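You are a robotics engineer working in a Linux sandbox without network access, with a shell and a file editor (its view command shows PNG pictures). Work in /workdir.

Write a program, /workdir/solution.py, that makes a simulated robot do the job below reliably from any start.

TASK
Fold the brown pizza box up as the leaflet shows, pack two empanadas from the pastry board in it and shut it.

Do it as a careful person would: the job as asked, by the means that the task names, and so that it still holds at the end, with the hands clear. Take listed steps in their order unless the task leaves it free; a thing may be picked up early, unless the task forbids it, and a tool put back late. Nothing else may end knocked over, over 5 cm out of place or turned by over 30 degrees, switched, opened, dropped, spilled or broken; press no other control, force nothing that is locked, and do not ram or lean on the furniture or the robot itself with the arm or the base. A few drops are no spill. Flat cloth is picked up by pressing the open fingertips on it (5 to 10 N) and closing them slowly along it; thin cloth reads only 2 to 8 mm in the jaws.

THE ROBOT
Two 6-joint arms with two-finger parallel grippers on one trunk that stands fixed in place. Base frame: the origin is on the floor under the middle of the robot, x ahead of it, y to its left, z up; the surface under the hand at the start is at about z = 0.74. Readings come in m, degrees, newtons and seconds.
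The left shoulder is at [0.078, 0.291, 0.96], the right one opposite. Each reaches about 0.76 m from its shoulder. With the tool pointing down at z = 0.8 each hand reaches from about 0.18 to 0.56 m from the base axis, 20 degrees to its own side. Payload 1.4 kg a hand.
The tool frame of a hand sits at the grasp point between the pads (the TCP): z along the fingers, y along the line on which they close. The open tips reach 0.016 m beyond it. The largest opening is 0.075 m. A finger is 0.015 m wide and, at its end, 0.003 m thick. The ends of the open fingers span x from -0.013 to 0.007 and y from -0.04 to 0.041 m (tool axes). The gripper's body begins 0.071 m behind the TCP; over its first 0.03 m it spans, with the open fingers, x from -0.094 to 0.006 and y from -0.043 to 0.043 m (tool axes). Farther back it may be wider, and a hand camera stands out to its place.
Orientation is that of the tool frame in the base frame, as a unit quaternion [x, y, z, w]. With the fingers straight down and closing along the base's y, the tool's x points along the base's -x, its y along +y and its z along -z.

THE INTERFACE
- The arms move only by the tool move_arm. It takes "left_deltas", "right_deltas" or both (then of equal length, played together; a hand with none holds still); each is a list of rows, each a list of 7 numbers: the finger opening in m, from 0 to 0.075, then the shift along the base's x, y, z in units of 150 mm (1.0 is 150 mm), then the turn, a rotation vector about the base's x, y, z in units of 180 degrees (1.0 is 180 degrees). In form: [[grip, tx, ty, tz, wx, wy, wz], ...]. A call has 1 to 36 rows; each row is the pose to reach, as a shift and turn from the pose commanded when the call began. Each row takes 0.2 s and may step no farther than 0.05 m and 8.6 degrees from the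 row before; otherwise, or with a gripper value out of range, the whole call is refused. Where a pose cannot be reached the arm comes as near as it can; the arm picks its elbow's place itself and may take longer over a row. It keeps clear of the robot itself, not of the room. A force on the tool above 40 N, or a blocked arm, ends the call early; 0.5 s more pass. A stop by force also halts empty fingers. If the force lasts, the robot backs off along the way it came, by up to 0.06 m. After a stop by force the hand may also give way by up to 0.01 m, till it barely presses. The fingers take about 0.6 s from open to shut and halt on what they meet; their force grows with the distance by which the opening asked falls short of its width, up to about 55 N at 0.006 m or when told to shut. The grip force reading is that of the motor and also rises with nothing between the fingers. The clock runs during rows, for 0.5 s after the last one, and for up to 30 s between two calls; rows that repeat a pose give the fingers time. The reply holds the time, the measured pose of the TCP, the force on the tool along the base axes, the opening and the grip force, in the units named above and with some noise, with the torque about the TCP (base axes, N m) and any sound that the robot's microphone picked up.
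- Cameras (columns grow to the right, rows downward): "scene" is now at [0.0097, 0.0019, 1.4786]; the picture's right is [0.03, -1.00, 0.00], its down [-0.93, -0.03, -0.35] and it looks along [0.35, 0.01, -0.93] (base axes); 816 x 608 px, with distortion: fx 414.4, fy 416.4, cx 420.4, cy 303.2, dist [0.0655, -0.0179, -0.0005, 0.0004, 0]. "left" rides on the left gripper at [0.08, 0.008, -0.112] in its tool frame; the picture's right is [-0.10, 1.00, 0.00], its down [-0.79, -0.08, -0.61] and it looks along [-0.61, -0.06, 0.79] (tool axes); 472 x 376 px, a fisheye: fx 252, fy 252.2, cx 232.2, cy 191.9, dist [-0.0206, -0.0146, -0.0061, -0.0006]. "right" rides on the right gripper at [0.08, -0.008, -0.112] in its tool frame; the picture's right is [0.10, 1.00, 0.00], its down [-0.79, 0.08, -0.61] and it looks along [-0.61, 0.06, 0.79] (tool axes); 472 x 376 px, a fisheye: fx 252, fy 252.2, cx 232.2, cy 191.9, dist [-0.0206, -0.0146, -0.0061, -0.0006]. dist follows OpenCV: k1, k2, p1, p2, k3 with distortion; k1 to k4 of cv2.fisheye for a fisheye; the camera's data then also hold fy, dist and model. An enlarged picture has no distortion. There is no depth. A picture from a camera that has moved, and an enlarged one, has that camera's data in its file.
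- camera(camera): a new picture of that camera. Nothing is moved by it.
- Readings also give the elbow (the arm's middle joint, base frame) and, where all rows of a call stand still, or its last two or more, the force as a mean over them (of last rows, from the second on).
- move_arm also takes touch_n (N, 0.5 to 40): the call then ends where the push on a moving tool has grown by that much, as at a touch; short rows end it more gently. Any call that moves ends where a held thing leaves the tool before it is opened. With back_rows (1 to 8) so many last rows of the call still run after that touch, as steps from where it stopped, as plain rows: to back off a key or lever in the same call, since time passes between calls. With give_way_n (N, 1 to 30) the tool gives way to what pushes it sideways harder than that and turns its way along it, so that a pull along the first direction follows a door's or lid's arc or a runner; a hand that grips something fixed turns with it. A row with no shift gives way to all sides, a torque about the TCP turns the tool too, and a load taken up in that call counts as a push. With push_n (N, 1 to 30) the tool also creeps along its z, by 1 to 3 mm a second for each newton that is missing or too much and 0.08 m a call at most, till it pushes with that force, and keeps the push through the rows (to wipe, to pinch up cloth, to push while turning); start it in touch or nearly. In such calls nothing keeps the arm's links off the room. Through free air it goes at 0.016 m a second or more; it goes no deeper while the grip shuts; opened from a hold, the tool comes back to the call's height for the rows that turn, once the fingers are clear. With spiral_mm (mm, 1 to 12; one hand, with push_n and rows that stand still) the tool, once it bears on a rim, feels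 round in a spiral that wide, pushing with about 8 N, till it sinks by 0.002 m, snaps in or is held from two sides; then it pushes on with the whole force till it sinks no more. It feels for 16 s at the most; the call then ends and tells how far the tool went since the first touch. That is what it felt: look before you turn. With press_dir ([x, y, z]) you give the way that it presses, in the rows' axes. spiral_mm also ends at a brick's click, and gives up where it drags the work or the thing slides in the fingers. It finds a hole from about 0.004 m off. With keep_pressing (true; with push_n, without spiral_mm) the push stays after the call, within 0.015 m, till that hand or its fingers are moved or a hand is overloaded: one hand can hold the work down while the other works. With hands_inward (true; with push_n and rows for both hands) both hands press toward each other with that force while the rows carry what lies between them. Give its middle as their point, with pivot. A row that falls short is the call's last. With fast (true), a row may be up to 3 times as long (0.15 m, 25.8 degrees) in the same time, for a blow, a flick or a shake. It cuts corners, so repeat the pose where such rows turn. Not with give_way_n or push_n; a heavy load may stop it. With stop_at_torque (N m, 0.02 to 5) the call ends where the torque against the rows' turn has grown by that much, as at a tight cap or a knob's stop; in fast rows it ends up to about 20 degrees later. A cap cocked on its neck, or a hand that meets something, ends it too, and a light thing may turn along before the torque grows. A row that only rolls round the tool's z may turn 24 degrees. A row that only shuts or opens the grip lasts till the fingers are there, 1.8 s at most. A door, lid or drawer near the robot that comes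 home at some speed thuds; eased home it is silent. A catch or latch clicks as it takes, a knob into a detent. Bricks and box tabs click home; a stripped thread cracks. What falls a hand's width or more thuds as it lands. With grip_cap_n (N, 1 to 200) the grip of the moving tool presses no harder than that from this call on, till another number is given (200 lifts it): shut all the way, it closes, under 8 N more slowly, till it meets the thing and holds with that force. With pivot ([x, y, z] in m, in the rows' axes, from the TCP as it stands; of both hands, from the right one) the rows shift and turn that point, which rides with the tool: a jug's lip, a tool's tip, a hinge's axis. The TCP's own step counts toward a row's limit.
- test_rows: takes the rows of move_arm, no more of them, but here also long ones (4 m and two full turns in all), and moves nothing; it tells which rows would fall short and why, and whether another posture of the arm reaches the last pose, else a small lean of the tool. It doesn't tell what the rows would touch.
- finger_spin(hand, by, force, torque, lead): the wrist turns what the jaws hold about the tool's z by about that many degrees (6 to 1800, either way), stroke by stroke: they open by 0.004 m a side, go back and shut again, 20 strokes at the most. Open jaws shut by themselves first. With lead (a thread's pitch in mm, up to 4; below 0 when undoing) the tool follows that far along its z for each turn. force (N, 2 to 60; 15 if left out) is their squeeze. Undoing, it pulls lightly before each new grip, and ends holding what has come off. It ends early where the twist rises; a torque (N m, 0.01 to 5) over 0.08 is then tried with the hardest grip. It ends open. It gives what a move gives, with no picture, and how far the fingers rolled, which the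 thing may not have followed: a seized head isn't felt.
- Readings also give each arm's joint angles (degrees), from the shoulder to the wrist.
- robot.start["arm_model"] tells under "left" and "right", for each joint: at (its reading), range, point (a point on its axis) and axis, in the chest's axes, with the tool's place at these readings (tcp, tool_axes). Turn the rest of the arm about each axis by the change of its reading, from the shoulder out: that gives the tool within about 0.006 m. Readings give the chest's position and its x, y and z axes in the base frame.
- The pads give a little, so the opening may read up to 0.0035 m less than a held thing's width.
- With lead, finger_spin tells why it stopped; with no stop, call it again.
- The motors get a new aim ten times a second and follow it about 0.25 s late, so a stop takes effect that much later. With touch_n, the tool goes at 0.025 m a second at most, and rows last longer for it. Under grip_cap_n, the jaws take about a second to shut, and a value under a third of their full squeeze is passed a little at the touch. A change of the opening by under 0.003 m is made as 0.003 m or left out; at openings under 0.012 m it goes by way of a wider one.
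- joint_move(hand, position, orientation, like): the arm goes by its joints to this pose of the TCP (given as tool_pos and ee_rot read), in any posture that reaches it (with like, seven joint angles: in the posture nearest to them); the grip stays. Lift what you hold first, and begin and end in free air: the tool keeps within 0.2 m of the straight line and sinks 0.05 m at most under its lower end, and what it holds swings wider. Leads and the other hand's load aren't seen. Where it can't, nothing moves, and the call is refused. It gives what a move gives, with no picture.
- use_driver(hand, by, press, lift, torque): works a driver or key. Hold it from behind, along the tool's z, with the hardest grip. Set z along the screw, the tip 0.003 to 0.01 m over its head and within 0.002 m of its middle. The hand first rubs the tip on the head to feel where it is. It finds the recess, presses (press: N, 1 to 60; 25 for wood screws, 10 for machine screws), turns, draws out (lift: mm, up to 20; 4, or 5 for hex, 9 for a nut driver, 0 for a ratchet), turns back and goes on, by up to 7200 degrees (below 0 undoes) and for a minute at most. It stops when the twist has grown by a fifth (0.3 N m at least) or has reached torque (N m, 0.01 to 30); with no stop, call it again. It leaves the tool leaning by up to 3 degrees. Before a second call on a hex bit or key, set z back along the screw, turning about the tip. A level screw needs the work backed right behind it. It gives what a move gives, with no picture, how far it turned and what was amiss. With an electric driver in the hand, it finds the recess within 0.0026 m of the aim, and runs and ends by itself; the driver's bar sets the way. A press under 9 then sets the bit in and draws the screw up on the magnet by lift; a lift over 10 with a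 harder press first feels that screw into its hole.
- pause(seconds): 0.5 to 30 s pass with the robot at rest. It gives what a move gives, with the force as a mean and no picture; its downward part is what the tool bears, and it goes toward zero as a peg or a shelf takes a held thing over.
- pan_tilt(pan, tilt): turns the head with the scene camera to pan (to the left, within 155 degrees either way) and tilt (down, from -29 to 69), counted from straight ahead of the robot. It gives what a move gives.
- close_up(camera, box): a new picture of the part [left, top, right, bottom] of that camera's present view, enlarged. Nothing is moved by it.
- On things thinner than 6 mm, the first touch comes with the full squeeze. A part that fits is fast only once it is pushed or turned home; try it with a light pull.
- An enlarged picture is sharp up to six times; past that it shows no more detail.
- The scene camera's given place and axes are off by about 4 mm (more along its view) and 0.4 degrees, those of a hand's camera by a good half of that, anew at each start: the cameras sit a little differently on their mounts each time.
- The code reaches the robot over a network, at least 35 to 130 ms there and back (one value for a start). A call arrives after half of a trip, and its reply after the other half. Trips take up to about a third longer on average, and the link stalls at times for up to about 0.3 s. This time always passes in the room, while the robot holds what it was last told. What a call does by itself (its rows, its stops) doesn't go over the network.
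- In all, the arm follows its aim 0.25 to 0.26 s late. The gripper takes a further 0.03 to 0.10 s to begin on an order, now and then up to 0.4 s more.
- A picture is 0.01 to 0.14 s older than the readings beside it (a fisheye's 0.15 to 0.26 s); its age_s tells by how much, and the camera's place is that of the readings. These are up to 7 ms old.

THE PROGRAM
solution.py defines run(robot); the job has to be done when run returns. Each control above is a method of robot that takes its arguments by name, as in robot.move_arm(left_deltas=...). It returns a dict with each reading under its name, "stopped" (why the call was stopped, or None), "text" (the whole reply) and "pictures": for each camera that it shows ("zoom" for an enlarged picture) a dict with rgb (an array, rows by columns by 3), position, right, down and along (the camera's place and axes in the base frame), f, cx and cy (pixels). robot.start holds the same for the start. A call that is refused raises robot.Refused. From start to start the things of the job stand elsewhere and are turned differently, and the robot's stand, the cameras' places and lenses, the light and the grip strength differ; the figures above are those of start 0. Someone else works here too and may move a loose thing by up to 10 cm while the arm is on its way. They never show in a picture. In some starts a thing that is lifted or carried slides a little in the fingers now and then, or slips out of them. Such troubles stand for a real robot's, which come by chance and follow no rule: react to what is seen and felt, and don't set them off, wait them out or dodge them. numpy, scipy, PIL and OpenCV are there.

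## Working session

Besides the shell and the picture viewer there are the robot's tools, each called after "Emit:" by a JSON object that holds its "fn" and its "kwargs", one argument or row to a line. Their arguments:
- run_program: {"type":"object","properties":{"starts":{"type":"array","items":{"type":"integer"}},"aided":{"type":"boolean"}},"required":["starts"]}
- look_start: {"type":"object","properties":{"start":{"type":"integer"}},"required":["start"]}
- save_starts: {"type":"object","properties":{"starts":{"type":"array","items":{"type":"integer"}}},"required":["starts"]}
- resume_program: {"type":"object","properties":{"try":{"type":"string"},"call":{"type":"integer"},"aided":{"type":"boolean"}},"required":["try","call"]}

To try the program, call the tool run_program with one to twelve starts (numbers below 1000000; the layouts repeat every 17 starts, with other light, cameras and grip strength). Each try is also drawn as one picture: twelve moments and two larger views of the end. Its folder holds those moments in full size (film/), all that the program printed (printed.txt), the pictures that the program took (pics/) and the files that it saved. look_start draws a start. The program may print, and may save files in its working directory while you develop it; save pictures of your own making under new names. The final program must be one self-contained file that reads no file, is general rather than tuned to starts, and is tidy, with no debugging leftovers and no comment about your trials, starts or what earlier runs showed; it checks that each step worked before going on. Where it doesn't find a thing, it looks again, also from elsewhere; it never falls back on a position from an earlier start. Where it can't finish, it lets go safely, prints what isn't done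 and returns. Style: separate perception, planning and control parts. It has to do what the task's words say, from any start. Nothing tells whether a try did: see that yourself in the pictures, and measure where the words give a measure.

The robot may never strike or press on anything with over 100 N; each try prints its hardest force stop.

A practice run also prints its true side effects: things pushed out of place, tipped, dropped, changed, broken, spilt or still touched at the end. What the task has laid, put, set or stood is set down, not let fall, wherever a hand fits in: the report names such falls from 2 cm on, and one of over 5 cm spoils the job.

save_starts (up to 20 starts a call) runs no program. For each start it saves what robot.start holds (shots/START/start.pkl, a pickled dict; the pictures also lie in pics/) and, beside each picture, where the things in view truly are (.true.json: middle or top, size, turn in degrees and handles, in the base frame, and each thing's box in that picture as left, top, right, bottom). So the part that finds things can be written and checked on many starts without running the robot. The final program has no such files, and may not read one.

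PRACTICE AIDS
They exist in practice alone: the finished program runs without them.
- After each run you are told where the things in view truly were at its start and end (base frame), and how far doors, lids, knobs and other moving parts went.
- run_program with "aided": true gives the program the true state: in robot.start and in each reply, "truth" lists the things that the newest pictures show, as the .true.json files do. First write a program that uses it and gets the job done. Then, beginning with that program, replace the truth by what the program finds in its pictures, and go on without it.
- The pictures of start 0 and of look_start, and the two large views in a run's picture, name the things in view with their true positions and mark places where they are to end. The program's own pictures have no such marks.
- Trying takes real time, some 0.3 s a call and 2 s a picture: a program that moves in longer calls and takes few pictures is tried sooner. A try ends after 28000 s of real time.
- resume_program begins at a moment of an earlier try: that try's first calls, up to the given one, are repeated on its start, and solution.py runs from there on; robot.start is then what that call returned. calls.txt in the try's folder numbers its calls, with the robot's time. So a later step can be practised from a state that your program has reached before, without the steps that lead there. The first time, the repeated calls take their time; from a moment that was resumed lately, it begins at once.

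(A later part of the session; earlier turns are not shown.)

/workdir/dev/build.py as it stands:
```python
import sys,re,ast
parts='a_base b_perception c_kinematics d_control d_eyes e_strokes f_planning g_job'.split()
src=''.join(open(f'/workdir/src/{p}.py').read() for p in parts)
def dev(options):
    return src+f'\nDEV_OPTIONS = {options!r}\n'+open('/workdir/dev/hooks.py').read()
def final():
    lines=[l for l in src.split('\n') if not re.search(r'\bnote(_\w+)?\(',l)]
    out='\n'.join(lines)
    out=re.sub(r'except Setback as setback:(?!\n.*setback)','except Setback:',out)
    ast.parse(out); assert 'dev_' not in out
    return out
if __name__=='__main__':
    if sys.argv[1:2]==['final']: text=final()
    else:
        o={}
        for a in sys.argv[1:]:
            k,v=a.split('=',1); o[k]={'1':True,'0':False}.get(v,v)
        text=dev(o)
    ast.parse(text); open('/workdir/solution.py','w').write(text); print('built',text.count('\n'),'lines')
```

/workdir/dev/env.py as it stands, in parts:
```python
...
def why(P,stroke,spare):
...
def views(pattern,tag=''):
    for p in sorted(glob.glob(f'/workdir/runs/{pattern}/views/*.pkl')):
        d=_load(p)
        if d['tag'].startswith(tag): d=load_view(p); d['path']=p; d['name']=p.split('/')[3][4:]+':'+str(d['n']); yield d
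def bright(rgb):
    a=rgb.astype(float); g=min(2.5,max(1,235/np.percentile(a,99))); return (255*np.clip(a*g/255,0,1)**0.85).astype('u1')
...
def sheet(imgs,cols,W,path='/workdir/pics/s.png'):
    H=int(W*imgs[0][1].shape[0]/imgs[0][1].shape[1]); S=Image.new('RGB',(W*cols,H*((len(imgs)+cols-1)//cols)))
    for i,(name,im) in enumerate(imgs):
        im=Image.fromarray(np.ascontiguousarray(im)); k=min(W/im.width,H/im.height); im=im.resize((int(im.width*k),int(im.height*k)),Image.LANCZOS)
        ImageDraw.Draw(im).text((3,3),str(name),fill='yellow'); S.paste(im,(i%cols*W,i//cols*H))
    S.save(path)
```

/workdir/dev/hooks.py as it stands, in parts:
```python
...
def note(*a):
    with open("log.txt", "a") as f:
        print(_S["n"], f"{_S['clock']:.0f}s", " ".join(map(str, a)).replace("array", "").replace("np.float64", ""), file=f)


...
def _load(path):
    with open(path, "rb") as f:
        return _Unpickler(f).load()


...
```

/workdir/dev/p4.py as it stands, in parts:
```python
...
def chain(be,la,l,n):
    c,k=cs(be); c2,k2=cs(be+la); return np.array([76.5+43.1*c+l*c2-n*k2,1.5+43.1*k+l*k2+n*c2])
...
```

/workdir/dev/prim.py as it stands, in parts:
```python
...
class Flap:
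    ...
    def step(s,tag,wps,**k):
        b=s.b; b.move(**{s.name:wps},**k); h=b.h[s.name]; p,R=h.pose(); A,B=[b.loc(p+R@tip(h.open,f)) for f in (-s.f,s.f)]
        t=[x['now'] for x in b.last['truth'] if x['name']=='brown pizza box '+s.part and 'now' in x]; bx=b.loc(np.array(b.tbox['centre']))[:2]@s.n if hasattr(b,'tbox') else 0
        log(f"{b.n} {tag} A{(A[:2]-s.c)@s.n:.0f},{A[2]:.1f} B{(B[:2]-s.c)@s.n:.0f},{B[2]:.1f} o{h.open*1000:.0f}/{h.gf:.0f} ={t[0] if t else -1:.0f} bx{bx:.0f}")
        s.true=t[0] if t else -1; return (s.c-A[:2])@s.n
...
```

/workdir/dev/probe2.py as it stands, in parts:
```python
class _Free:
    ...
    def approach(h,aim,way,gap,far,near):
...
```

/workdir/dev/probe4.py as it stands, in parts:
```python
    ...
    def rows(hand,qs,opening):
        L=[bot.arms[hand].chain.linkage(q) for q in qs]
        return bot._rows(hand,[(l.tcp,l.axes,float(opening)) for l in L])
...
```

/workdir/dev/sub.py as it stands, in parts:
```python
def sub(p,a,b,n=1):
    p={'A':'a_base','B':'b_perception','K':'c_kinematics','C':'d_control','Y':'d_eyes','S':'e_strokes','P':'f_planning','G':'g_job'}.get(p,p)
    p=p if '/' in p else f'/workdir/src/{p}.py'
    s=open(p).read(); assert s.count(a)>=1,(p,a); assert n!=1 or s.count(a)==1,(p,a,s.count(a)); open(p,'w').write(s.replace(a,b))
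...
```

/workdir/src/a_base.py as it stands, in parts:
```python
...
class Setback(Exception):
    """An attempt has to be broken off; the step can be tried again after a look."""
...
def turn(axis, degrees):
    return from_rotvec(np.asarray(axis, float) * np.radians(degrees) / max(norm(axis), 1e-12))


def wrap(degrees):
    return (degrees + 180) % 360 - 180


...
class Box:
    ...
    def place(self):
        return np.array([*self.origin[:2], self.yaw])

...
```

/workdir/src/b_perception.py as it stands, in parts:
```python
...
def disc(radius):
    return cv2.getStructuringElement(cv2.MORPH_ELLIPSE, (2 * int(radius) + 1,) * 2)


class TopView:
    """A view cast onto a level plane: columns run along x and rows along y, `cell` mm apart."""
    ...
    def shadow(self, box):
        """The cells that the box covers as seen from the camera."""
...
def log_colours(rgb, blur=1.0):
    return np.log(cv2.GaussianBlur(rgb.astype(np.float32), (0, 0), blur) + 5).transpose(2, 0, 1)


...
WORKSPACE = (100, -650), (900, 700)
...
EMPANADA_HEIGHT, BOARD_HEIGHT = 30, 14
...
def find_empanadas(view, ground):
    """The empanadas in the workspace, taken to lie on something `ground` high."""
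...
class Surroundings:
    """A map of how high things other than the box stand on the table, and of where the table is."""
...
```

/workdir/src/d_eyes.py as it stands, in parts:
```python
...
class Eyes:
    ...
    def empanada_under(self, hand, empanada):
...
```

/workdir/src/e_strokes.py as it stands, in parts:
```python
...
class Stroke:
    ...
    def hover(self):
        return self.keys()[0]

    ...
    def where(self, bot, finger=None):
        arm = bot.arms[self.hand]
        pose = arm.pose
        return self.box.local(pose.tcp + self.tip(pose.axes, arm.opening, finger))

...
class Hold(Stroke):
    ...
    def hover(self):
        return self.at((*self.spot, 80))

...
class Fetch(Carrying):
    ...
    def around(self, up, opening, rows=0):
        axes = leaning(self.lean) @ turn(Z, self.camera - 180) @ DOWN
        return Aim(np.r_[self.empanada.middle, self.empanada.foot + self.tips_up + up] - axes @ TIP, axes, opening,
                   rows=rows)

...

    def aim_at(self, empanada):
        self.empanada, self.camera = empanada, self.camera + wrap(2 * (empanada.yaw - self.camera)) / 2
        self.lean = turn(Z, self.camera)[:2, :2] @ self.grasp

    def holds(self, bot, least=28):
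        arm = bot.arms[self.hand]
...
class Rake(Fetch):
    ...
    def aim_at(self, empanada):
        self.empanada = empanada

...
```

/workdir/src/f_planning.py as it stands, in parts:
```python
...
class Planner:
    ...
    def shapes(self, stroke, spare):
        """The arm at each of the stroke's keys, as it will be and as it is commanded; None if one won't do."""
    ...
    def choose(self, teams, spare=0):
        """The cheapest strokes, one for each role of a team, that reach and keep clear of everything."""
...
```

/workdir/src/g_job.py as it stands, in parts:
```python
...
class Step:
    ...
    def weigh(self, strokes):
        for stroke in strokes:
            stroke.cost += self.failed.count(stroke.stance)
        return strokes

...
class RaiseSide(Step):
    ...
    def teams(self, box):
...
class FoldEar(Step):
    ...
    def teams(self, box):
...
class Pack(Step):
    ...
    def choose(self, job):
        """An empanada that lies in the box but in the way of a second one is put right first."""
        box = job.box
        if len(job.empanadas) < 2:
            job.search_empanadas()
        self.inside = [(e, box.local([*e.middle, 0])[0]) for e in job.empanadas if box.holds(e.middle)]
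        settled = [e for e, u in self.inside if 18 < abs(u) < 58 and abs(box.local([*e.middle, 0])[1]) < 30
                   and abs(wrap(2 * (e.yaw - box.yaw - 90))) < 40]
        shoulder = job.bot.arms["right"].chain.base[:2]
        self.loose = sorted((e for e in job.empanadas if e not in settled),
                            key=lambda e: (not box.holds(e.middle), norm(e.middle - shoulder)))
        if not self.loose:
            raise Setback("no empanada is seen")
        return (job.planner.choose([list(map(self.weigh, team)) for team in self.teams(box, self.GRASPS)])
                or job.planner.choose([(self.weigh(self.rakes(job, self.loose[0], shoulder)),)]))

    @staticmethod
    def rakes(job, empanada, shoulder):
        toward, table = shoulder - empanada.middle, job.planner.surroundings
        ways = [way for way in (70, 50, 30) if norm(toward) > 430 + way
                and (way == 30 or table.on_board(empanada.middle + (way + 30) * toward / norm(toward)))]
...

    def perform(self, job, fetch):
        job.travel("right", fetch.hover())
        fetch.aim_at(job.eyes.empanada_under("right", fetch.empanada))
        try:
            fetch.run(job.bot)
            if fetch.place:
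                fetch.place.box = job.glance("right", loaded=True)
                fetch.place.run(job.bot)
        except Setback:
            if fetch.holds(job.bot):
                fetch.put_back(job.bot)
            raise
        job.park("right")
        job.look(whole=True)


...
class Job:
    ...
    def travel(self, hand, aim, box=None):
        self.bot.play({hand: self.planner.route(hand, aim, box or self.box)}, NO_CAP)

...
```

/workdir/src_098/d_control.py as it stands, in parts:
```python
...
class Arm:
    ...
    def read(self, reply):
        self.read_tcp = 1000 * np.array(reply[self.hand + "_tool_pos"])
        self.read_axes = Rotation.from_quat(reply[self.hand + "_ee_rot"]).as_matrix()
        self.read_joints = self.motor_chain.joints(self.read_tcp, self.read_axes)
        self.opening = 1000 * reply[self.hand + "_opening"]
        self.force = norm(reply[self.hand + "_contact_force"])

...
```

View /workdir/pics/s.png

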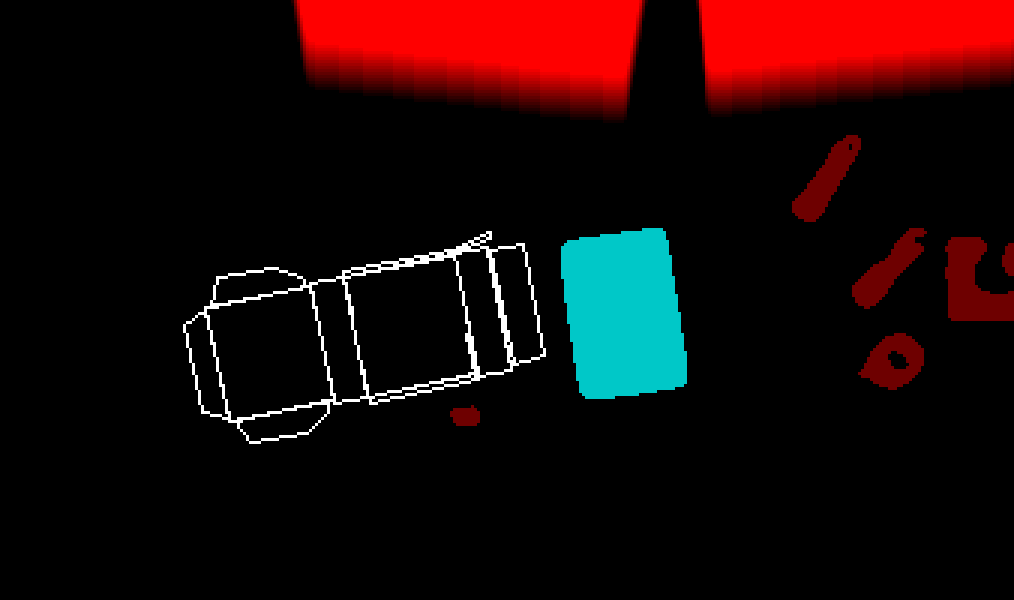

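```bash
cd /workdir; sed -n '/^def find_table_edges/,/^def /p' src/b_perception.py; cat > /tmp/b99.py <<'EOF'
exec(open('/workdir/dev/env.py').read())
job,S=_load('/workdir/runs/101_start99/ck_352.pkl')
ims=[]
for d in views('101_start99','whole'):
    v=d['view']; top=TopView(v,740,*WORKSPACE,2)
    im=bright(top.rgb).copy(); im[~top.seen]//=2
    c=int((320-top.low[0])/2); im[:,c]=(0,255,0)
    ims.append((d['name'],np.rot90(im)[:,::-1]))
sheet(ims[:4],2,700)
print(WORKSPACE)
EOF
python3 /tmp/b99.py; grep -n "edges" runs/*_start{14,31,48,65,82,99}/log.txt 2>/dev/null | tail
```

```text
def find_table_edges(view, box):
    """The least x and the greatest y at which the table is known to be there."""
    def lines(axis, low, high):
        top = TopView(view, box.origin[2], low, high, cell=2)
        red, green, _ = log_colours(top.rgb, 0.8)
        masked = ~top.seen | (cv2.dilate(top.shadow(box), disc(5)) > 0) | (green > np.log(150))
        green, redness, masked, places = (a.T if axis else a for a in (green, red - green, masked, top.xy[..., axis]))
        steps = np.abs(green[:, 4:] - green[:, :-4]) + 2 * np.abs(redness[:, 4:] - redness[:, :-4])
        steps, masked = cv2.dilate(steps, np.ones((1, 3))), cv2.dilate(masked.astype(np.uint8), np.ones((1, 7))) > 0
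        return [(place, np.percentile(step[~mask], 35))
                for place, step, mask in zip(places[0, 2:], steps.T, masked.T[2:]) if (~mask).sum() > 40]

    rim = np.vstack(list(box.corners().values()))
    low, high = rim.min(0), rim.max(0)
    near = lines(0, (100, -300), (max(box.origin[0] - 50, 300), 400))
    nearest = max([x - 4 for x, step in near if step > 0.6], default=min(near[0][0] if near else np.inf, low[0] + 20))
    left = lines(1, (nearest + 30, high[1] - 20), (nearest + 350, max(high[1] + 50, 680)))
    return nearest, min([y for y, step in left if step > 0.23], default=left[-1][0] if left else high[1])


class Surroundings:
    """A map of how high things other than the box stand on the table, and of where the table is."""

    CELL = 4
    LEAN = 4.0      # a standing leaflet rises at most so many mm for each mm behind its foot

    def __init__(self, view, box, empanadas, nearest, leftmost):
        self.table, self.nearest, self.leftmost = box.origin[2], nearest, leftmost
        top = TopView(view, self.table, *WORKSPACE, self.CELL)
        self.low, self.size = top.low, np.array(top.seen.shape)
        (red, green, _), card = log_colours(top.rgb), top.shadow(box)
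        on_card = (card > 0) & top.seen
        bare = (cv2.dilate(card, disc(10)) > cv2.dilate(card, disc(3))) & top.seen & (top.xy[..., 0] > nearest)
        bare &= green <= np.median(green[bare & (green <= np.median(green[on_card]))]) + 0.5
        light, redness = ((np.median(a[bare]) + np.median(a[on_card])) / 2 for a in (green, red - green))
        by_food = np.any([np.linalg.norm(top.xy - e.middle, axis=2) < 95 for e in empanadas], axis=0)
        pale = (green > light - 0.2 * by_food) & (red - green < np.minimum(
            redness, np.median((red - green)[on_card]) + 0.08) + 0.1 * by_food)
        standing_out = cv2.morphologyEx(np.where(top.seen, green, 9).astype(np.float32), cv2.MORPH_TOPHAT, disc(14)) > 0.6
        things = ((pale | standing_out) & top.seen & (cv2.dilate(card, disc(2)) == 0)
                  & (top.xy[..., 0] > nearest + 8) & (top.xy[..., 1] < leftmost))
        things = cv2.morphologyEx(things.astype(np.uint8), cv2.MORPH_OPEN, disc(1))
        count, labels = cv2.connectedComponents(things)
        self.heights, (self.food, self.board) = np.zeros(labels.shape, np.float32), np.zeros((2, *labels.shape), bool)
        self.drawings = []      # the outlines of what looks like card on the leaflet
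        like_card = (card_votes(tan(top.rgb), view.card_tan, top.seen) > 0) & (cv2.dilate(card, disc(3)) == 0)
        for label in range(1, count):
            blob = (labels == label).astype(np.uint8)
            area, hull = blob.sum() * self.CELL ** 2, blob.copy()
            cv2.fillConvexPoly(hull, cv2.convexHull(cv2.findNonZero(blob)), 1)
            food = any(hull[self.cells(e.middle[None])] for e in empanadas)
            if area > 40000 or (blob[:, -1].sum() > 20 and not food):
                behind_foot = np.cumsum(np.maximum.accumulate(blob, 1), 1) * self.CELL
                self.heights = np.maximum(self.heights, np.minimum(behind_foot * self.LEAN, 285), dtype=np.float32)
                drawn = cv2.morphologyEx(hull & like_card, cv2.MORPH_OPEN, disc(2))
                self.drawings += [np.insert(self.low + self.CELL * outline[:, 0], 2, self.table, 1)
                                  for outline in cv2.findContours(drawn, cv2.RETR_EXTERNAL, cv2.CHAIN_APPROX_SIMPLE)[0]]
            elif area > 12000 or food:
                self.food |= hull > 0
                self.board |= (hull > 0) & (area > 12000)
            elif area > 400:
                self.heights = np.maximum(self.heights, blob * np.float32(110))
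        self._padded = {}

    def padded(self, margin, at_food):
        if (margin, at_food) not in self._padded:
            heights = np.maximum(self.heights, self.food * np.float32(0 if at_food else BOARD_HEIGHT + EMPANADA_HEIGHT))
            self._padded[margin, at_food] = cv2.dilate(heights, disc(np.ceil(margin / self.CELL)))
        return self._padded[margin, at_food]

    def cells(self, points):
        index = np.round((points[:, :2] - self.low) / self.CELL).astype(int)[:, ::-1]
        return tuple(np.clip(index, 0, self.size - 1).T)

    def clear_of(self, points, margin, at_food=False):
        heights = self.padded(margin, at_food)[self.cells(points)]
        return not np.any((heights > 0) & (points[:, 2] - self.table < heights + margin / 2))

    def on_board(self, place):
        return self.board[self.cells(place[None])][0]

    def on_table(self, points, margin):
        """Whether those of the points that lie at the table's height have the table under them."""
        low = points[points[:, 2] < self.table + 4]
        return bool(np.all((low[:, 0] > self.nearest + margin) & (low[:, 1] < self.leftmost - margin)))
((100, -650), (900, 700))
runs/096_start65/log.txt:2:7 6s edges ((326.0), (526.304755153858))
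runs/098_start82/log.txt:2:3 1s edges ((320.0), (527.8300519088016))
runs/101_start99/log.txt:2:5 3s edges ((320.0), (520.054755153858))
```

View /workdir/pics/s.png

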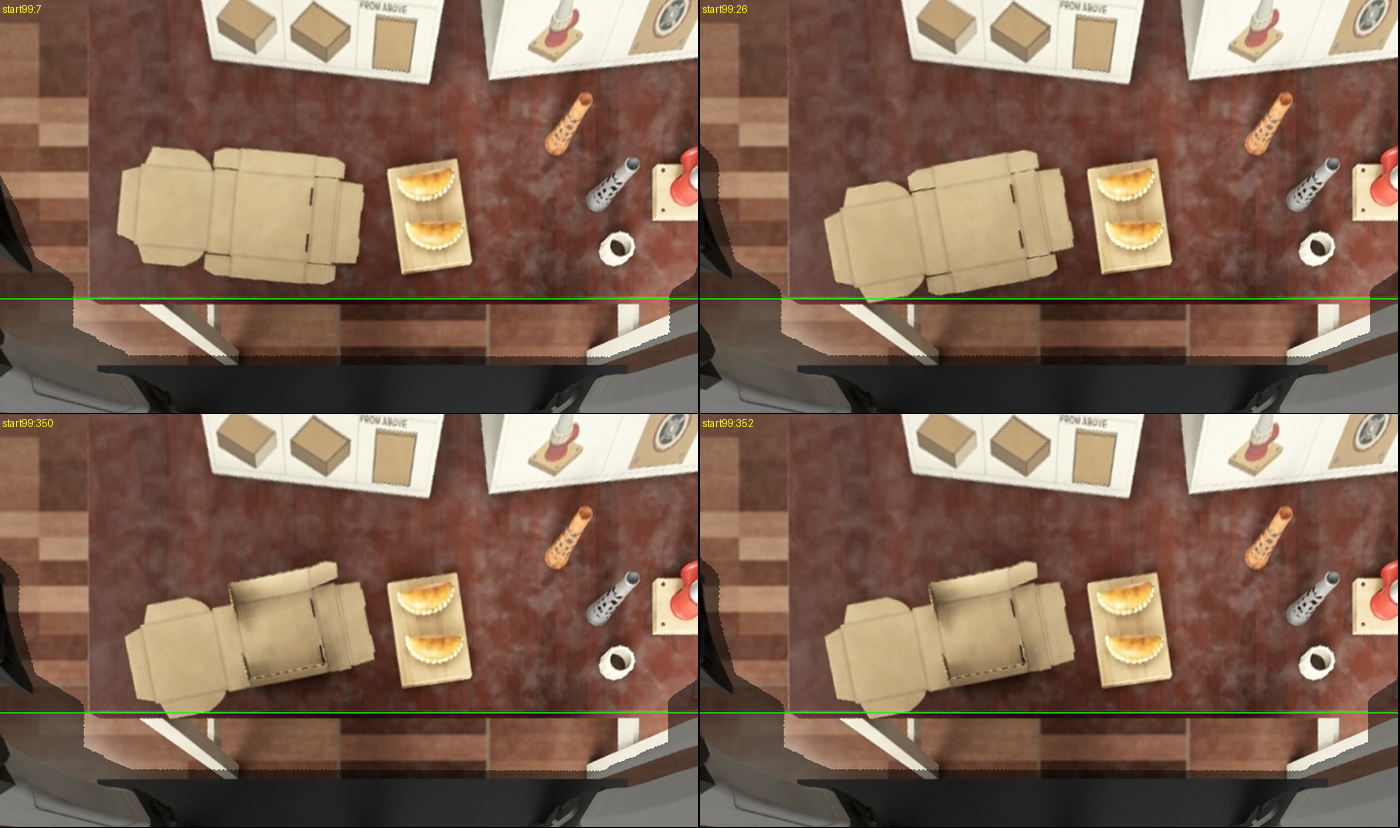

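```bash
cd /workdir; cat > /tmp/c99.py <<'EOF'
exec(open('/workdir/dev/env.py').read())
ims=[];seen=set();rows=[]
for pat in ('101_*','098_*','096_*','097_*','091_*'):
  for d in views(pat,'whole'):
    v,box=d['view'],d['box']; run=d['path'].split('/')[3]
    L=[l for l in open(f'/workdir/runs/{run}/log.txt') if ' edges ' in l]
    if not L: continue
    edges=eval(L[-1].split('edges')[1])
    if not hasattr(v,'card_tan') or v.card_tan is None: continue
    found=find_empanadas(v,740+BOARD_HEIGHT)
    su=Surroundings(v,box,found,*edges)
    top=TopView(v,740,*WORKSPACE,4); red,green,_=log_colours(top.rgb)
    th=cv2.morphologyEx(np.where(top.seen, green, 9).astype(np.float32), cv2.MORPH_TOPHAT, disc(14))
    card=top.shadow(box)>0
    n,lab=cv2.connectedComponents((su.heights==110).astype('u1'))
    for k in range(1,n):
        b=lab==k; xy=top.xy[b].mean(0)
        if xy[0]>720 or xy[1]<-450: continue
        ring=(cv2.dilate(b.astype('u1'),disc(14))>cv2.dilate(b.astype('u1'),disc(2)))&top.seen&~card&(top.xy[...,0]>edges[0])&(su.heights==0)&~su.food
        key=(run,tuple(np.round(xy/40)))
        r=(d['name'],xy.round(),b.sum()*16,th[b].mean().round(2),(np.percentile(green[b],75)-np.median(green[ring])).round(2),(np.percentile(green[b],75)-np.median(green[card&top.seen])).round(2))
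        if key in seen: continue
        seen.add(key); rows.append(r)
        t2=TopView(v,740,xy-80,xy+80,1.5); ims.append((r[4],f'{d["name"][5:]} {r[4]:.2f} {r[5]:.2f}',np.rot90(bright(t2.rgb))[:,::-1]))
ims.sort(key=lambda t:t[0]); print(len(ims))
sheet([i[1:] for i in ims[:88]],11,125)
for r in sorted(rows,key=lambda r:r[4])[:40]: print(*r)
EOF
timeout 570 python3 /tmp/c99.py
```

```text
65
start86:809 [401. 482.] 416 0.18 0.06 -0.04
start83:566 [ 444. -185.] 880 0.24 0.07 -0.16
start74:936 [364. 385.] 3504 0.07 0.08 -0.07
start86:802 [438. 481.] 640 0.21 0.09 -0.01
start86:816 [453. 449.] 432 0.2 0.1 -0.04
start86:802 [587. 395.] 1056 0.23 0.11 -0.11
start74:995 [534. 475.] 544 0.17 0.11 0.0
start86:823 [357. 397.] 912 0.12 0.12 -0.06
start74:936 [391. 475.] 7280 0.09 0.12 0.01
start79:625 [253. 144.] 928 0.65 0.12 -0.98
start80:1014 [280. 508.] 1008 0.05 0.12 -0.12
start86:603 [332. 504.] 752 0.07 0.13 -0.33
start78:1059 [272. 450.] 560 0.12 0.13 -0.77
start74:936 [681. 387.] 1008 0.25 0.14 -0.08
start74:936 [679. 253.] 576 0.27 0.15 -0.08
start79:956 [298. 453.] 4656 0.18 0.15 -0.21
start79:992 [301. 451.] 5600 0.17 0.15 -0.18
start99:350 [342.  80.] 912 0.69 0.16 -1.43
start79:308 [246.   3.] 2784 0.71 0.17 -1.18
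start79:325 [260.  66.] 8768 0.73 0.22 -1.07
start79:327 [260.  66.] 9280 0.73 0.22 -1.08
start79:308 [240. 104.] 512 0.64 0.26 -1.14
start74:936 [ 528. -374.] 592 0.35 0.27 0.07
start102:9 [ 328. -423.] 2592 0.79 0.72 -0.31
start83:9 [ 490. -377.] 3552 0.94 0.79 -0.18
start83:9 [ 602. -290.] 3312 0.9 0.81 -0.14
start73:9 [ 664. -409.] 4144 0.91 0.82 -0.39
start102:9 [ 444. -338.] 2880 0.91 0.84 -0.13
start84:330 [ 500. -404.] 3536 0.96 0.86 -0.14
start85:9 [ 330. -428.] 3008 0.79 0.86 -0.22
start100:9 [ 482. -371.] 3616 0.94 0.87 -0.1
start88:9 [ 540. -395.] 3536 0.96 0.87 -0.27
start88:919 [ 540. -395.] 3520 0.95 0.87 -0.14
start80:7 [ 493. -401.] 3568 0.98 0.88 0.02
start83:566 [ 406. -120.] 448 0.84 0.88 -0.23
start84:7 [ 498. -402.] 3456 0.96 0.88 -0.2
start90:9 [ 650. -400.] 4208 0.98 0.89 -0.17
start76:7 [ 653. -449.] 4016 1.0 0.9 -0.1
start94:9 [ 478. -378.] 3712 0.97 0.91 -0.17
start99:7 [ 657. -402.] 4352 0.99 0.93 -0.06
```

View /workdir/pics/s.png

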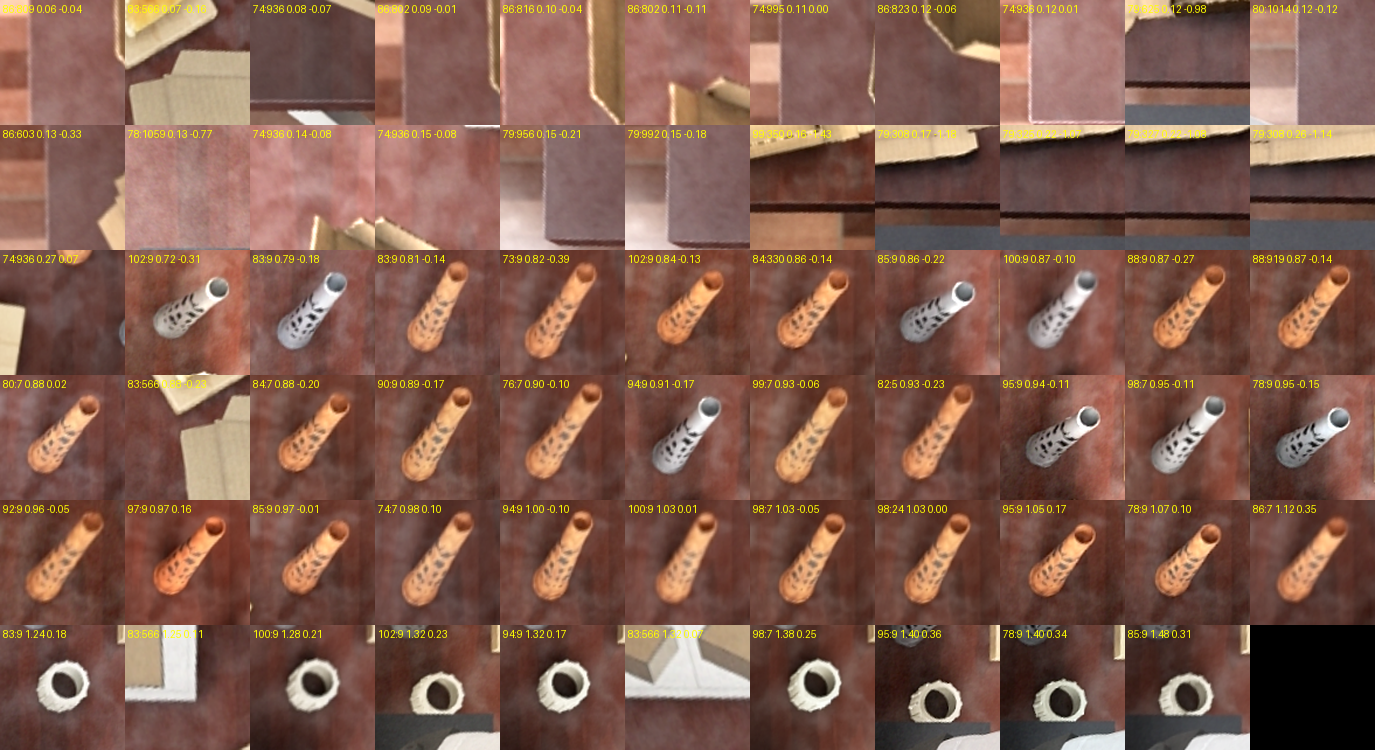

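```bash
cd /workdir; cp -r src src_101; cat > /tmp/e1.py <<'EOF'
exec(open('/workdir/dev/sub.py').read())
sub(B,'''            if area > 40000 or (blob[:, -1].sum() > 20 and not food):
''','''            around = green[(cv2.dilate(blob, disc(14)) > 0) & empty]
            _C.append((area, food, top.xy[blob > 0].mean(0).round(), np.percentile(green[blob > 0], 75) - np.median(around)))
            if area > 40000 or (blob[:, -1].sum() > 20 and not food):
''')
sub(B,'''        count, labels = cv2.connectedComponents(things)
''','''        count, labels = cv2.connectedComponents(things)
        empty = (cv2.dilate(things | card, disc(2)) == 0) & top.seen & (top.xy[..., 0] > nearest)
''')
EOF
cat dev/sub.py; sed -i 's/sub(B,/sub("B",/' /tmp/e1.py; python3 /tmp/e1.py
cat > /tmp/d99.py <<'EOF'
exec(open('/workdir/dev/env.py').read())
rows=[]
for pat in ('101_*','098_*','096_*','097_*','091_*'):
  for d in views(pat,'whole'):
    v,box=d['view'],d['box']; run=d['path'].split('/')[3]
    L=[l for l in open(f'/workdir/runs/{run}/log.txt') if ' edges ' in l]
    if not L: continue
    edges=eval(L[-1].split('edges')[1])
    if not hasattr(v,'card_tan') or v.card_tan is None: continue
    found=find_empanadas(v,740+BOARD_HEIGHT)
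    _C=[]
    su=Surroundings(v,box,found,*edges)
    rows+=[(round(float(c[3]),2),d['name'],*c[:3]) for c in _C if c[0]>10000 or c[1]]
print(len(rows))
for r in sorted(rows,key=lambda r:r[0])[:40]: print(*r)
EOF
timeout 570 python3 /tmp/d99.py
```

```text
def sub(p,a,b,n=1):
    p={'A':'a_base','B':'b_perception','K':'c_kinematics','C':'d_control','Y':'d_eyes','S':'e_strokes','P':'f_planning','G':'g_job'}.get(p,p)
    p=p if '/' in p else f'/workdir/src/{p}.py'
    s=open(p).read(); assert s.count(a)>=1,(p,a); assert n!=1 or s.count(a)==1,(p,a,s.count(a)); open(p,'w').write(s.replace(a,b))
def between(p,a,b,new):
    p={'A':'a_base','B':'b_perception','K':'c_kinematics','C':'d_control','Y':'d_eyes','S':'e_strokes','P':'f_planning','G':'g_job'}.get(p,p)
    p=p if '/' in p else f'/workdir/src/{p}.py'
    s=open(p).read(); assert s.count(a)==1,(a,s.count(a)); i=s.index(a); j=s.index(b,i+1) if b else len(s); open(p,'w').write(s[:i]+new+s[j:])
1000
0.17 start86:802 16464 False [293. 439.]
0.17 start86:809 15920 False [292. 439.]
0.17 start86:823 15104 False [288. 442.]
0.17 start86:830 16064 False [291. 438.]
0.17 start86:844 15680 False [292. 440.]
0.17 start86:851 16384 False [292. 439.]
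0.17 start86:858 16496 False [292. 440.]
0.17 start86:865 16480 False [293. 440.]
0.18 start86:816 15984 False [291. 439.]
0.18 start86:837 16400 False [292. 439.]
0.93 start83:566 12848 False [ 489. -518.]
0.93 start83:578 12736 False [ 490. -518.]
0.94 start83:570 12864 False [ 489. -518.]
0.94 start83:572 12832 False [ 489. -519.]
0.94 start83:574 12704 False [ 490. -518.]
0.94 start83:582 12672 False [ 489. -518.]
0.95 start83:568 12864 False [ 489. -519.]
0.95 start83:576 12752 False [ 489. -518.]
0.95 start83:580 12784 False [ 489. -518.]
0.95 start83:584 12816 False [ 489. -518.]
0.95 start83:586 12736 False [ 490. -518.]
0.95 start83:588 12864 False [ 489. -518.]
0.95 start83:590 12864 False [ 489. -518.]
0.95 start83:592 12928 False [ 489. -518.]
0.96 start83:594 12768 False [ 489. -518.]
1.14 start89:9 24240 True [ 315. -286.]
1.14 start89:734 24768 True [ 315. -287.]
1.14 start89:964 26896 True [ 308. -287.]
1.15 start89:469 24144 True [ 315. -286.]
1.15 start83:9 12880 False [ 486. -532.]
1.15 start83:32 12944 False [ 486. -532.]
1.15 start83:360 12864 False [ 486. -532.]
1.15 start83:461 12992 False [ 486. -532.]
1.15 start83:476 12992 False [ 486. -532.]
1.16 start89:285 24352 True [ 314. -286.]
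1.16 start89:356 24256 True [ 315. -286.]
1.16 start89:371 24256 True [ 315. -287.]
1.16 start89:454 24144 True [ 315. -286.]
1.16 start89:749 24272 True [ 315. -287.]
1.16 start83:53 12912 False [ 486. -532.]
```

```bash
cd /workdir; cat > /tmp/e1.py <<'EOF'
exec(open('/workdir/dev/sub.py').read())
sub('B','''            around = green[(cv2.dilate(blob, disc(14)) > 0) & empty]
            _C.append((area, food, top.xy[blob > 0].mean(0).round(), np.percentile(green[blob > 0], 75) - np.median(around)))
''','''            around = green[(cv2.dilate(blob, disc(14)) > 0) & empty]
            if around.size and not food and np.percentile(green[blob > 0], 75) < np.median(around) + 0.45:
                continue        # only glare, or a mottle in the table's finish
''')
EOF
python3 /tmp/e1.py; sed -n '/^class Carrying/,/^class Place/p' src/e_strokes.py; grep -n -B1 -A8 "^class Empanada\b" src/*.py
cat > /tmp/a86.py <<'EOF'
exec(open('/workdir/dev/env.py').read())
job,S=_load('/workdir/runs/101_start86/ck_795.pkl')
P=job.planner; box=job.box; step=job.steps[0]
print(step.what, box.place, job.empanadas)
f=step.choose(job)[0]; print(f,f.grasp,f.place)
e=f.empanada
for yaw in (120,124,128,132,136):
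    e.yaw=yaw
    role=[s for s in step.teams(box,step.GRASPS)[0][0] if s.empanada is e]
    good=[s for s in sorted(role,key=lambda s:s.cost) if P.shapes(s,0)]
    print(yaw,[(round(s.camera),s.grasp,s.place.camera,round(s.cost,1)) for s in good][:7])
    for s in sorted(role,key=lambda s:s.cost)[:3]: print('    ',s,s.grasp,s.place.camera,why(P,s,0))
EOF
python3 /tmp/a86.py; grep -n "food" runs/101_start86/log.txt | tail -5 | cut -c1-250
```

```text
class Carrying(Stroke):
    """Holds an empanada by its long sides. The lean is toward the camera's side, and to the left of that."""

    CARRY = 62      # just over the walls, so that a slip is only a short fall

    def __init__(self, hand, box, camera, lean, cost, **details):
        super().__init__(hand, box, camera, turn(Z, camera)[:2, :2] @ lean, cost, **details)
        self.grasp = lean
        self.tips_up = 3 + 23 * abs(cos_sin(lean[1])[1])


class Place(Carrying):
src/b_perception.py-289-@dataclass(eq=False)
src/b_perception.py:290:class Empanada:
src/b_perception.py-291-    middle: np.ndarray      # x, y
src/b_perception.py-292-    yaw: float              # of its long axis, with the crimp to the left
src/b_perception.py-293-    foot: float             # the height of what it lies on
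src/b_perception.py-294-
src/b_perception.py-295-
src/b_perception.py-296-EMPANADA_HEIGHT, BOARD_HEIGHT = 30, 14
src/b_perception.py-297-
src/b_perception.py-298-
pack two empanadas [403.6  98.5  -0. ] [Empanada(middle=array([ 510.5, -113.5]), yaw=136, foot=np.float64(754.0)), Empanada(middle=array([ 445., -181.]), yaw=120, foot=np.float64(754.0))]
Fetch(right, 300, [ 12.  -20.8]) (24, 0) Place(right, 270, [ -0. -24.])
120 [(300, (24, 0), 270, 0.2), (300, (32, 0), 270, 0.7), (120, (24, 0), 270, 1.0), (300, (24, -6), 270, 1.4), (120, (32, 0), 270, 1.5), (300, (32, -6), 270, 1.9), (300, (32, 6), 270, 1.9)]
     Fetch(right, 300, [ 12.  -20.8]) (24, 0) 270 []
     Fetch(right, 120, [-12.   20.8]) (24, 0) 90 ['k5:qj5=-4', 'k5:qpj5=-4', 'k6:qj3=-15', 'k6:qpj3=-15', 'k7:qj5=-25', 'k7:qpj5=-25', 'k8:qj5=-25', 'k8:qpj5=-25']
     Fetch(right, 300, [ 16.  -27.7]) (32, 0) 270 []
124 [(304, (24, 0), 270, 0.2), (124, (24, 0), 270, 1.0), (304, (24, -6), 270, 1.4), (124, (32, 0), 270, 1.5), (124, (24, -6), 270, 2.2), (124, (32, -6), 270, 2.7), (124, (32, 6), 270, 2.7)]
     Fetch(right, 304, [ 13.4 -19.9]) (24, 0) 270 []
     Fetch(right, 124, [-13.4  19.9]) (24, 0) 90 ['k5:qj5=-2', 'k5:qpj5=-2', 'k6:qj3=-15', 'k6:qpj3=-15', 'k7:qj5=-25', 'k7:qpj5=-25', 'k8:qj5=-25', 'k8:qpj5=-25']
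     Fetch(right, 304, [ 17.9 -26.5]) (32, 0) 270 ['k0:qj5=1', 'k0:qpj5=1', 'k1:qj5=1', 'k1:qpj5=1', 'k2:qj5=1', 'k2:qpj5=1']
128 [(128, (24, 0), 270, 0.9), (128, (32, 0), 270, 1.5), (128, (24, -6), 270, 2.1), (128, (32, -6), 270, 2.7), (128, (32, 6), 270, 2.7)]
     Fetch(right, 308, [ 14.8 -18.9]) (24, 0) 270 ['k0:qj5=2', 'k1:qj5=2', 'k2:qj5=2']
     Fetch(right, 128, [-14.8  18.9]) (24, 0) 90 ['k5:qj5=-1', 'k5:qpj5=-1', 'k6:qj3=-15', 'k6:qpj3=-15', 'k7:qj5=-25', 'k7:qpj5=-25', 'k8:qj5=-25', 'k8:qpj5=-25']
     Fetch(right, 308, [ 19.7 -25.2]) (32, 0) 270 ['k0:qj5=-3', 'k0:qpj5=-3', 'k1:qj5=-3', 'k1:qpj5=-3', 'k2:qj5=-3', 'k2:qpj5=-3']
132 [(132, (24, 0), 270, 0.9), (132, (32, 0), 270, 1.5), (132, (24, -6), 270, 2.1), (132, (32, -6), 270, 2.7), (132, (32, 6), 270, 2.7)]
     Fetch(right, 312, [ 16.1 -17.8]) (24, 0) 270 ['k0:qj5=-2', 'k0:qpj5=-2', 'k1:qj5=-2', 'k1:qpj5=-2', 'k2:qj5=-2', 'k2:qpj5=-2']
     Fetch(right, 132, [-16.1  17.8]) (24, 0) 90 ['k5:qj5=1', 'k5:qpj5=1', 'k6:qj3=-15', 'k6:qpj3=-15', 'k7:qj5=-25', 'k7:qpj5=-25', 'k8:qj5=-25', 'k8:qpj5=-25']
     Fetch(right, 312, [ 21.4 -23.8]) (32, 0) 270 ['k0:qj5=-7', 'k0:qpj5=-7', 'k1:qj5=-7', 'k1:qpj5=-7', 'k2:qj5=-7', 'k2:qpj5=-7']
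136 [(136, (24, 0), 270, 0.9), (136, (32, 0), 270, 1.4), (136, (24, -6), 270, 2.1), (136, (32, -6), 270, 2.6), (136, (32, 6), 270, 2.6)]
     Fetch(right, 316, [ 17.3 -16.7]) (24, 0) 270 ['k0:qj5=-6', 'k0:qpj5=-6', 'k1:qj5=-6', 'k1:qpj5=-6', 'k2:qj5=-6', 'k2:qpj5=-6']
     Fetch(right, 136, [-17.3  16.7]) (24, 0) 90 ['k5:qj5=3', 'k6:qj3=-14', 'k6:qpj3=-14', 'k7:qj5=-25', 'k7:qpj5=-25', 'k8:qj5=-25', 'k8:qpj5=-25']
     Fetch(right, 316, [ 23.  -22.2]) (32, 0) 270 ['k0:qj5=-11', 'k0:qpj5=-11', 'k1:qj5=-11', 'k1:qpj5=-11', 'k2:qj5=-11', 'k2:qpj5=-11']
```

```bash
cd /workdir; cat > /tmp/e1.py <<'EOF'
exec(open('/workdir/dev/sub.py').read())
sub('S','''    def aim_at(self, empanada):
        self.empanada, self.camera = empanada, self.camera + wrap(2 * (empanada.yaw - self.camera)) / 2
        self.lean = turn(Z, self.camera)[:2, :2] @ self.grasp

''','')
sub('S','''    def aim_at(self, empanada):
        self.empanada = empanada

''','')
sub('G','''        return (job.planner.choose([list(map(self.weigh, team)) for team in self.teams(box, self.GRASPS)])
                or job.planner.choose([(self.weigh(self.rakes(job, self.loose[0], shoulder)),)]))

    @staticmethod
    def rakes(job, empanada, shoulder):
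        toward, table = shoulder - empanada.middle, job.planner.surroundings
''','''        return self.plan(job)

    def plan(self, job, camera=None):
        """A fetch, preferably with the camera at about that bearing, or else a stroke that brings an empanada nearer."""
        (fetches,), = self.teams(job.box, self.GRASPS)
        for fetch in fetches:
            fetch.cost += 1.5 * (camera is not None and abs(wrap(fetch.camera - camera)) > 45)
        return (job.planner.choose([(self.weigh(fetches),)])
                or job.planner.choose([(self.weigh(self.rakes(job, self.loose[0])),)]))

    @staticmethod
    def rakes(job, empanada):
        toward, table = job.bot.arms["right"].chain.base[:2] - empanada.middle, job.planner.surroundings
''')
sub('G','''    def perform(self, job, fetch):
        job.travel("right", fetch.hover())
        fetch.aim_at(job.eyes.empanada_under("right", fetch.empanada))
''','''    def approach(self, job, fetch):
        """Brings the hand over the empanada, and plans anew by what its camera sees there."""
        self.loose = [empanada] = [fetch.empanada]
        for _ in range(3):
            job.travel("right", fetch.hover())
            seen, camera = job.eyes.empanada_under("right", empanada), fetch.camera
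            empanada.middle, empanada.yaw = seen.middle, seen.yaw
            if isinstance(fetch, Rake):
                return fetch
            strokes = self.plan(job, camera)
            if not strokes:
                break
            self.chosen = (fetch,) = strokes
            note("strokes", strokes)
            if fetch.place and abs(wrap(fetch.camera - camera)) <= 45:
                return fetch
        raise Setback("the empanada cannot be taken as it lies")

    def perform(self, job, fetch):
        fetch = self.approach(job, fetch)
''')
EOF
python3 /tmp/e1.py; grep -n "aim_at\b" src/*.py dev/*.py; grep -n "\.grasp" src/*.py; python3 dev/build.py truth=0 resume=/workdir/runs/101_start86/ck_795.pkl; sed -n '/^1040 /,/^1075 /p' runs/101_start89/log.txt | cut -c1-260 | head -40; grep -n "STOP" runs/101_start89/log.txt | cut -c1-300;  sed -n '/^class LidPush/,$p' src/e_strokes.py
```

```text
src/e_strokes.py:622:        self.grasp = lean
src/g_job.py:212:        fetches = [Fetch("right", box, camera, place.grasp, empanada=e, place=place,
built 2999 lines
462:1053 1353s STOP stopped in row 11 (left hand): the force on the tool passed its limit at 40 N (the readings are from after the stop); the commanded pose is now the measured one
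class LidPush(Stroke):
    """The shut fingers lead the lid over by its edge, hold it ajar close to its crease, and press it home.

    Its `swing` is the lid's angle to the table: 0 flat open, 180 shut.
    """

    touches = ("lid", "flap")
    AJAR, NEAR, OVERLAP = 156, 55, 26

    def on(self, swing, along=None, force=(0, 0), rows=0, off=0, up=0):
        first = self.box.swing
        wall = np.interp(swing, (first, max(first + 20, 90)), (self.box.angles["back wall"], 90))
        lid, finger = np.array([cos_sin(swing), cos_sin(max(swing, 90 - self.lean[1]))])
        v, z = ((HALF_V, CARD / 2 + up) + WALL * np.array(cos_sin(wall)) + 3 * np.array(cos_sin(swing - 90))
                + (along * lid if along else LID_LENGTH * lid - self.OVERLAP * finger)
                + off * np.array(cos_sin(max(swing - 90, 0))))
        return self.at((0, v, z), force=(0, *force), rows=rows, folds={"back wall": wall, "lid": swing - wall})

    def holding(self, swing, press, against=0, rows=3):
        return self.on(swing, self.NEAR, (-0.5 - against, -press), rows)

    def keys(self):
        first = self.box.swing
        return [self.on(first, off=30, up=45), self.on(first, off=22), self.on(max(first, 90), force=(-1, 0)),
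                self.on(152, force=(-1, -2)), self.holding(self.AJAR, 3, 2), self.holding(180, 16, 2)]

    def run(self, bot, tuck):
        if self.box.swing < 168:
            self.lead_over(bot)
            tuck.push_in(bot, self, self.hold_ajar(bot))
        else:
            self.go(bot, self.holding(self.AJAR, 0, rows=0))
        self.go(bot, self.holding(178, 12, 1, 4), self.holding(180, 16, 2, 4), self.holding(180, 16, 2))
        self.go(bot, self.holding(180, 0, rows=4), self.holding(170, 0), self.on(170, self.NEAR, up=50))

    def lead_over(self, bot):
        first = self.box.swing
        self.go(bot, self.on(first, off=22))
        self.go(bot, *(self.on(swing, force=(-0.9, -np.interp(swing, (90, 125), (0, 1.3))), rows=2 + (swing > 90))
                       for swing in np.arange(first, 130, 12)), self.on(max(first, 130), force=(-0.9, -1.3), rows=2))
        for press in (1.3, 3, 5):
            self.go(bot, self.on(150, force=(-0.9, -press), rows=7))
            if self.where(bot)[2] < 118:
                return
        raise WingCaught("a wing is caught on a side")

    def hold_ajar(self, bot):
        """Returns the press that holds the lid there."""
        press, height = 1.5, WALL + 1.5 * CARD + self.NEAR * cos_sin(self.AJAR)[1]
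        self.go(bot, self.holding(self.AJAR, press, -1, 10))
        for _ in range(2):
            press = np.clip(press + 0.4 * (self.where(bot)[2] - height), -2, 5)
            self.go(bot, self.holding(self.AJAR, press))
        return press


class Tuck(Stroke):
    """The shut fingers stand before the box, so that it cannot slide; then they guide the lid's flap in."""

    touches = (*FrontWall.touches, "flap")

    def on(self, v, z, force=0, rows=0, back=0):
        return self.at((0, v, z), force=(0, force, 0), rows=rows, tilt=(0, -back))

    def hover(self):
        return self.on(-110, 85, back=15)

    def keys(self):
        return [*[self.on(-82, 32, back=15)] * 4, self.on(-58, 54, 4), self.on(-62, 64, 3.3)]

    def run(self, bot):
        self.go(bot, self.on(-98, 34, back=15), self.on(-82, 32, back=15))

    def push_in(self, bot, lid, press):
        def both(v, z, force, swing, press):
            bot.move({self.hand: [self.on(v + slid(), z, force, 4)], lid.hand: [lid.holding(swing, press, 0.55 * force, 4)]})
            note_move(bot, self)
            note_move(bot, lid)

        def slid():
            return max(0, lid.where(bot)[1] - anchor)

        anchor = lid.where(bot)[1]
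        edge = self.box.folded({"back wall": 90, "lid": lid.AJAR - 90}).corners()["flap"][2]
        top = max(self.box.local(edge)[2] - 20, 54)
        self.go(bot, self.on(-94, 40, back=15), self.on(-97, top))
        bot.settle(self.hand, 1)
        note_tuck(self)
        for v, share, force in ((-80, 0.1, 0.8), (-68, 0.6, 2), (-58, 1, 3), (-58, 1, 4), (-58, 1, 5)):
            if force <= 3 or self.where(bot)[1] - slid() < -62:
                both(v, top + share * (54 - top), force, lid.AJAR, press + share)
        # The flap drags the fingers down. They are kept just inside the wall till its edge has passed, then drawn out.
        z = 54
        for height, force, swing, press in ((43, 3.3, 160, 3), (44, 3.3, 165, 5), (45, 3.3, 170, 8), (46, 3.3, 173, 11),
                                            (47, 3.3, 175, 13), (50, 4, 175, 13), (50, 5.5, 175, 13), (50, 7, 175, 13)):
            z = min(z + np.clip(height - self.where(bot)[2], -9, 6), 80)
            both(-62, z, force, swing, press)
            if swing >= 170 and self.where(bot)[2] > 50:
                break
        self.go(bot, self.on(-76, 72, rows=4), self.on(-110, 75))
```

```bash
cd /workdir; sed -n '440,490p' runs/101_start89/log.txt | cut -c1-240
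```

```text
1029 1333s    LidPush l tip [ 0.7 29.8 69.1] goal [ 0 27 70] F [ 0 -2 -4] R9 o0  |378,80,-9
1031 1334s    Tuck r tip [ -2.2 -76.   46.4] goal [  0 -55  54] F [0 4 0] R17 o0 FL=90 L=69 |378,80,-9
1031 1334s    LidPush l tip [ 0.7 29.7 69.7] goal [ 0 27 70] F [ 0 -3 -4] R11 o0  |378,80,-9
1033 1336s    Tuck r tip [ -2.  -67.4  44. ] goal [  0 -55  54] F [0 5 0] R6 o0 BW=87 FL=105 W=89 |378,80,-9
1033 1336s    LidPush l tip [ 0.8 29.6 69.8] goal [ 0 27 70] F [ 0 -3 -4] R9 o0  |378,80,-9
1035 1337s    Tuck r tip [ -1.6 -68.2  44.8] goal [  0 -59  53] F [0 3 0] R8 o0 BW=89 L=66 |378,80,-9
1035 1337s    LidPush l tip [ 0.4 27.9 69.5] goal [ 0 26 66] F [ 0 -2 -3] R10 o0  |378,80,-9
1037 1339s    Tuck r tip [ -1.6 -69.6  44.5] goal [  0 -60  52] F [0 3 0] R9 o0 BW=91 FBE=90 L=65 |378,80,-9
1037 1339s    LidPush l tip [ 0.8 26.7 69.1] goal [ 0 24 62] F [ 0 -2 -5] R14 o0  |378,80,-9
1039 1340s    Tuck r tip [ -1.8 -72.4  43.1] goal [  0 -62  53] F [0 3 0] R8 o0 FL=104 L=71 |378,80,-9
1039 1340s    LidPush l tip [ 1.  24.3 63.6] goal [ 0 23 57] F [ 0 -2 -8] R15 o0  |378,80,-9
1041 1342s    Tuck r tip [ -4.1 -73.5  44.1] goal [  0 -62  55] F [0 3 0] R3 o0 BW=87 FBE=89 FL=94 L=90 NW=90 |378,80,-9
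1041 1342s    LidPush l tip [ 1.9 25.9 48.6] goal [ 0 22 54] F [  0  -2 -11] R11 o0  |378,80,-9
1043 1343s    Tuck r tip [ -4.1 -73.5  44.2] goal [  0 -62  58] F [0 3 0] R5 o0 FW=90 |378,80,-9
1043 1343s    LidPush l tip [ 2.1 25.8 48. ] goal [ 0 22 52] F [  0  -2 -13] R14 o0  |378,80,-9
1045 1344s    Tuck r tip [ -3.8 -73.9  44.4] goal [  0 -62  64] F [0 4 0] R6 o0  |378,80,-9
1045 1344s    LidPush l tip [ 2.1 25.8 47.9] goal [ 0 22 52] F [  0  -3 -13] R14 o0  |378,80,-9
1047 1346s    Tuck r tip [ -3.6 -74.3  44.4] goal [  0 -62  70] F [0 6 0] R6 o0 L=91 |378,80,-9
1047 1346s    LidPush l tip [ 2.  25.7 47.7] goal [ 0 22 52] F [  0  -4 -13] R16 o0  |378,80,-9
1049 1348s    Tuck r tip [ -3.6 -74.   45.2] goal [  0 -62  75] F [0 7 0] R9 o0 NW=90 |378,80,-9
1049 1348s    LidPush l tip [ 1.9 25.6 47.8] goal [ 0 22 52] F [  0  -4 -13] R17 o0  |378,80,-9
1051 1350s    Tuck r tip [ -1.8 -99.   63. ] goal [   0 -110   75] F [0 0 0] R16 o0 FW=90 FL=92 |374,51,-8 tilt8.0
1053 1353s STOP stopped in row 11 (left hand): the force on the tool passed its limit at 40 N (the readings are from after the stop); the commanded pose is now the measured one
1053 1353s SETBACK shut the lid stopped in row 11 (left hand): the force on the tool passed its limit at 40 N (the readings are from after the stop); the commanded pose is now the measured one
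1061 1367s PIN left [-2.   3.2 -4. ]
1062 1368s PIN right [-0.8  2.9 -8.4]
1064 1368s lost ((0.9433974718637579), (1.0)) [ -7.3 -30.    1.2]
1066 1368s LOOK [379.4  63.8  -8.2] BW:87/87 L:92/95 err[ 5.4  5.8 -0.2]
1067 1368s empanadas [(([394.5,  73.2]), (743.0), 352)] TRUE [(([404.,  51., 758.]), 82), (([341.,  65., 758.]), 84)]
1067 1368s END TRUE BW=87 FBE=89 FFE=90 FS=90 FW=89 FL=84 W=89 IW=96 L=95 NBE=89 NFE=90 NS=90 NW=89 WT=82 |374,58,-8
```

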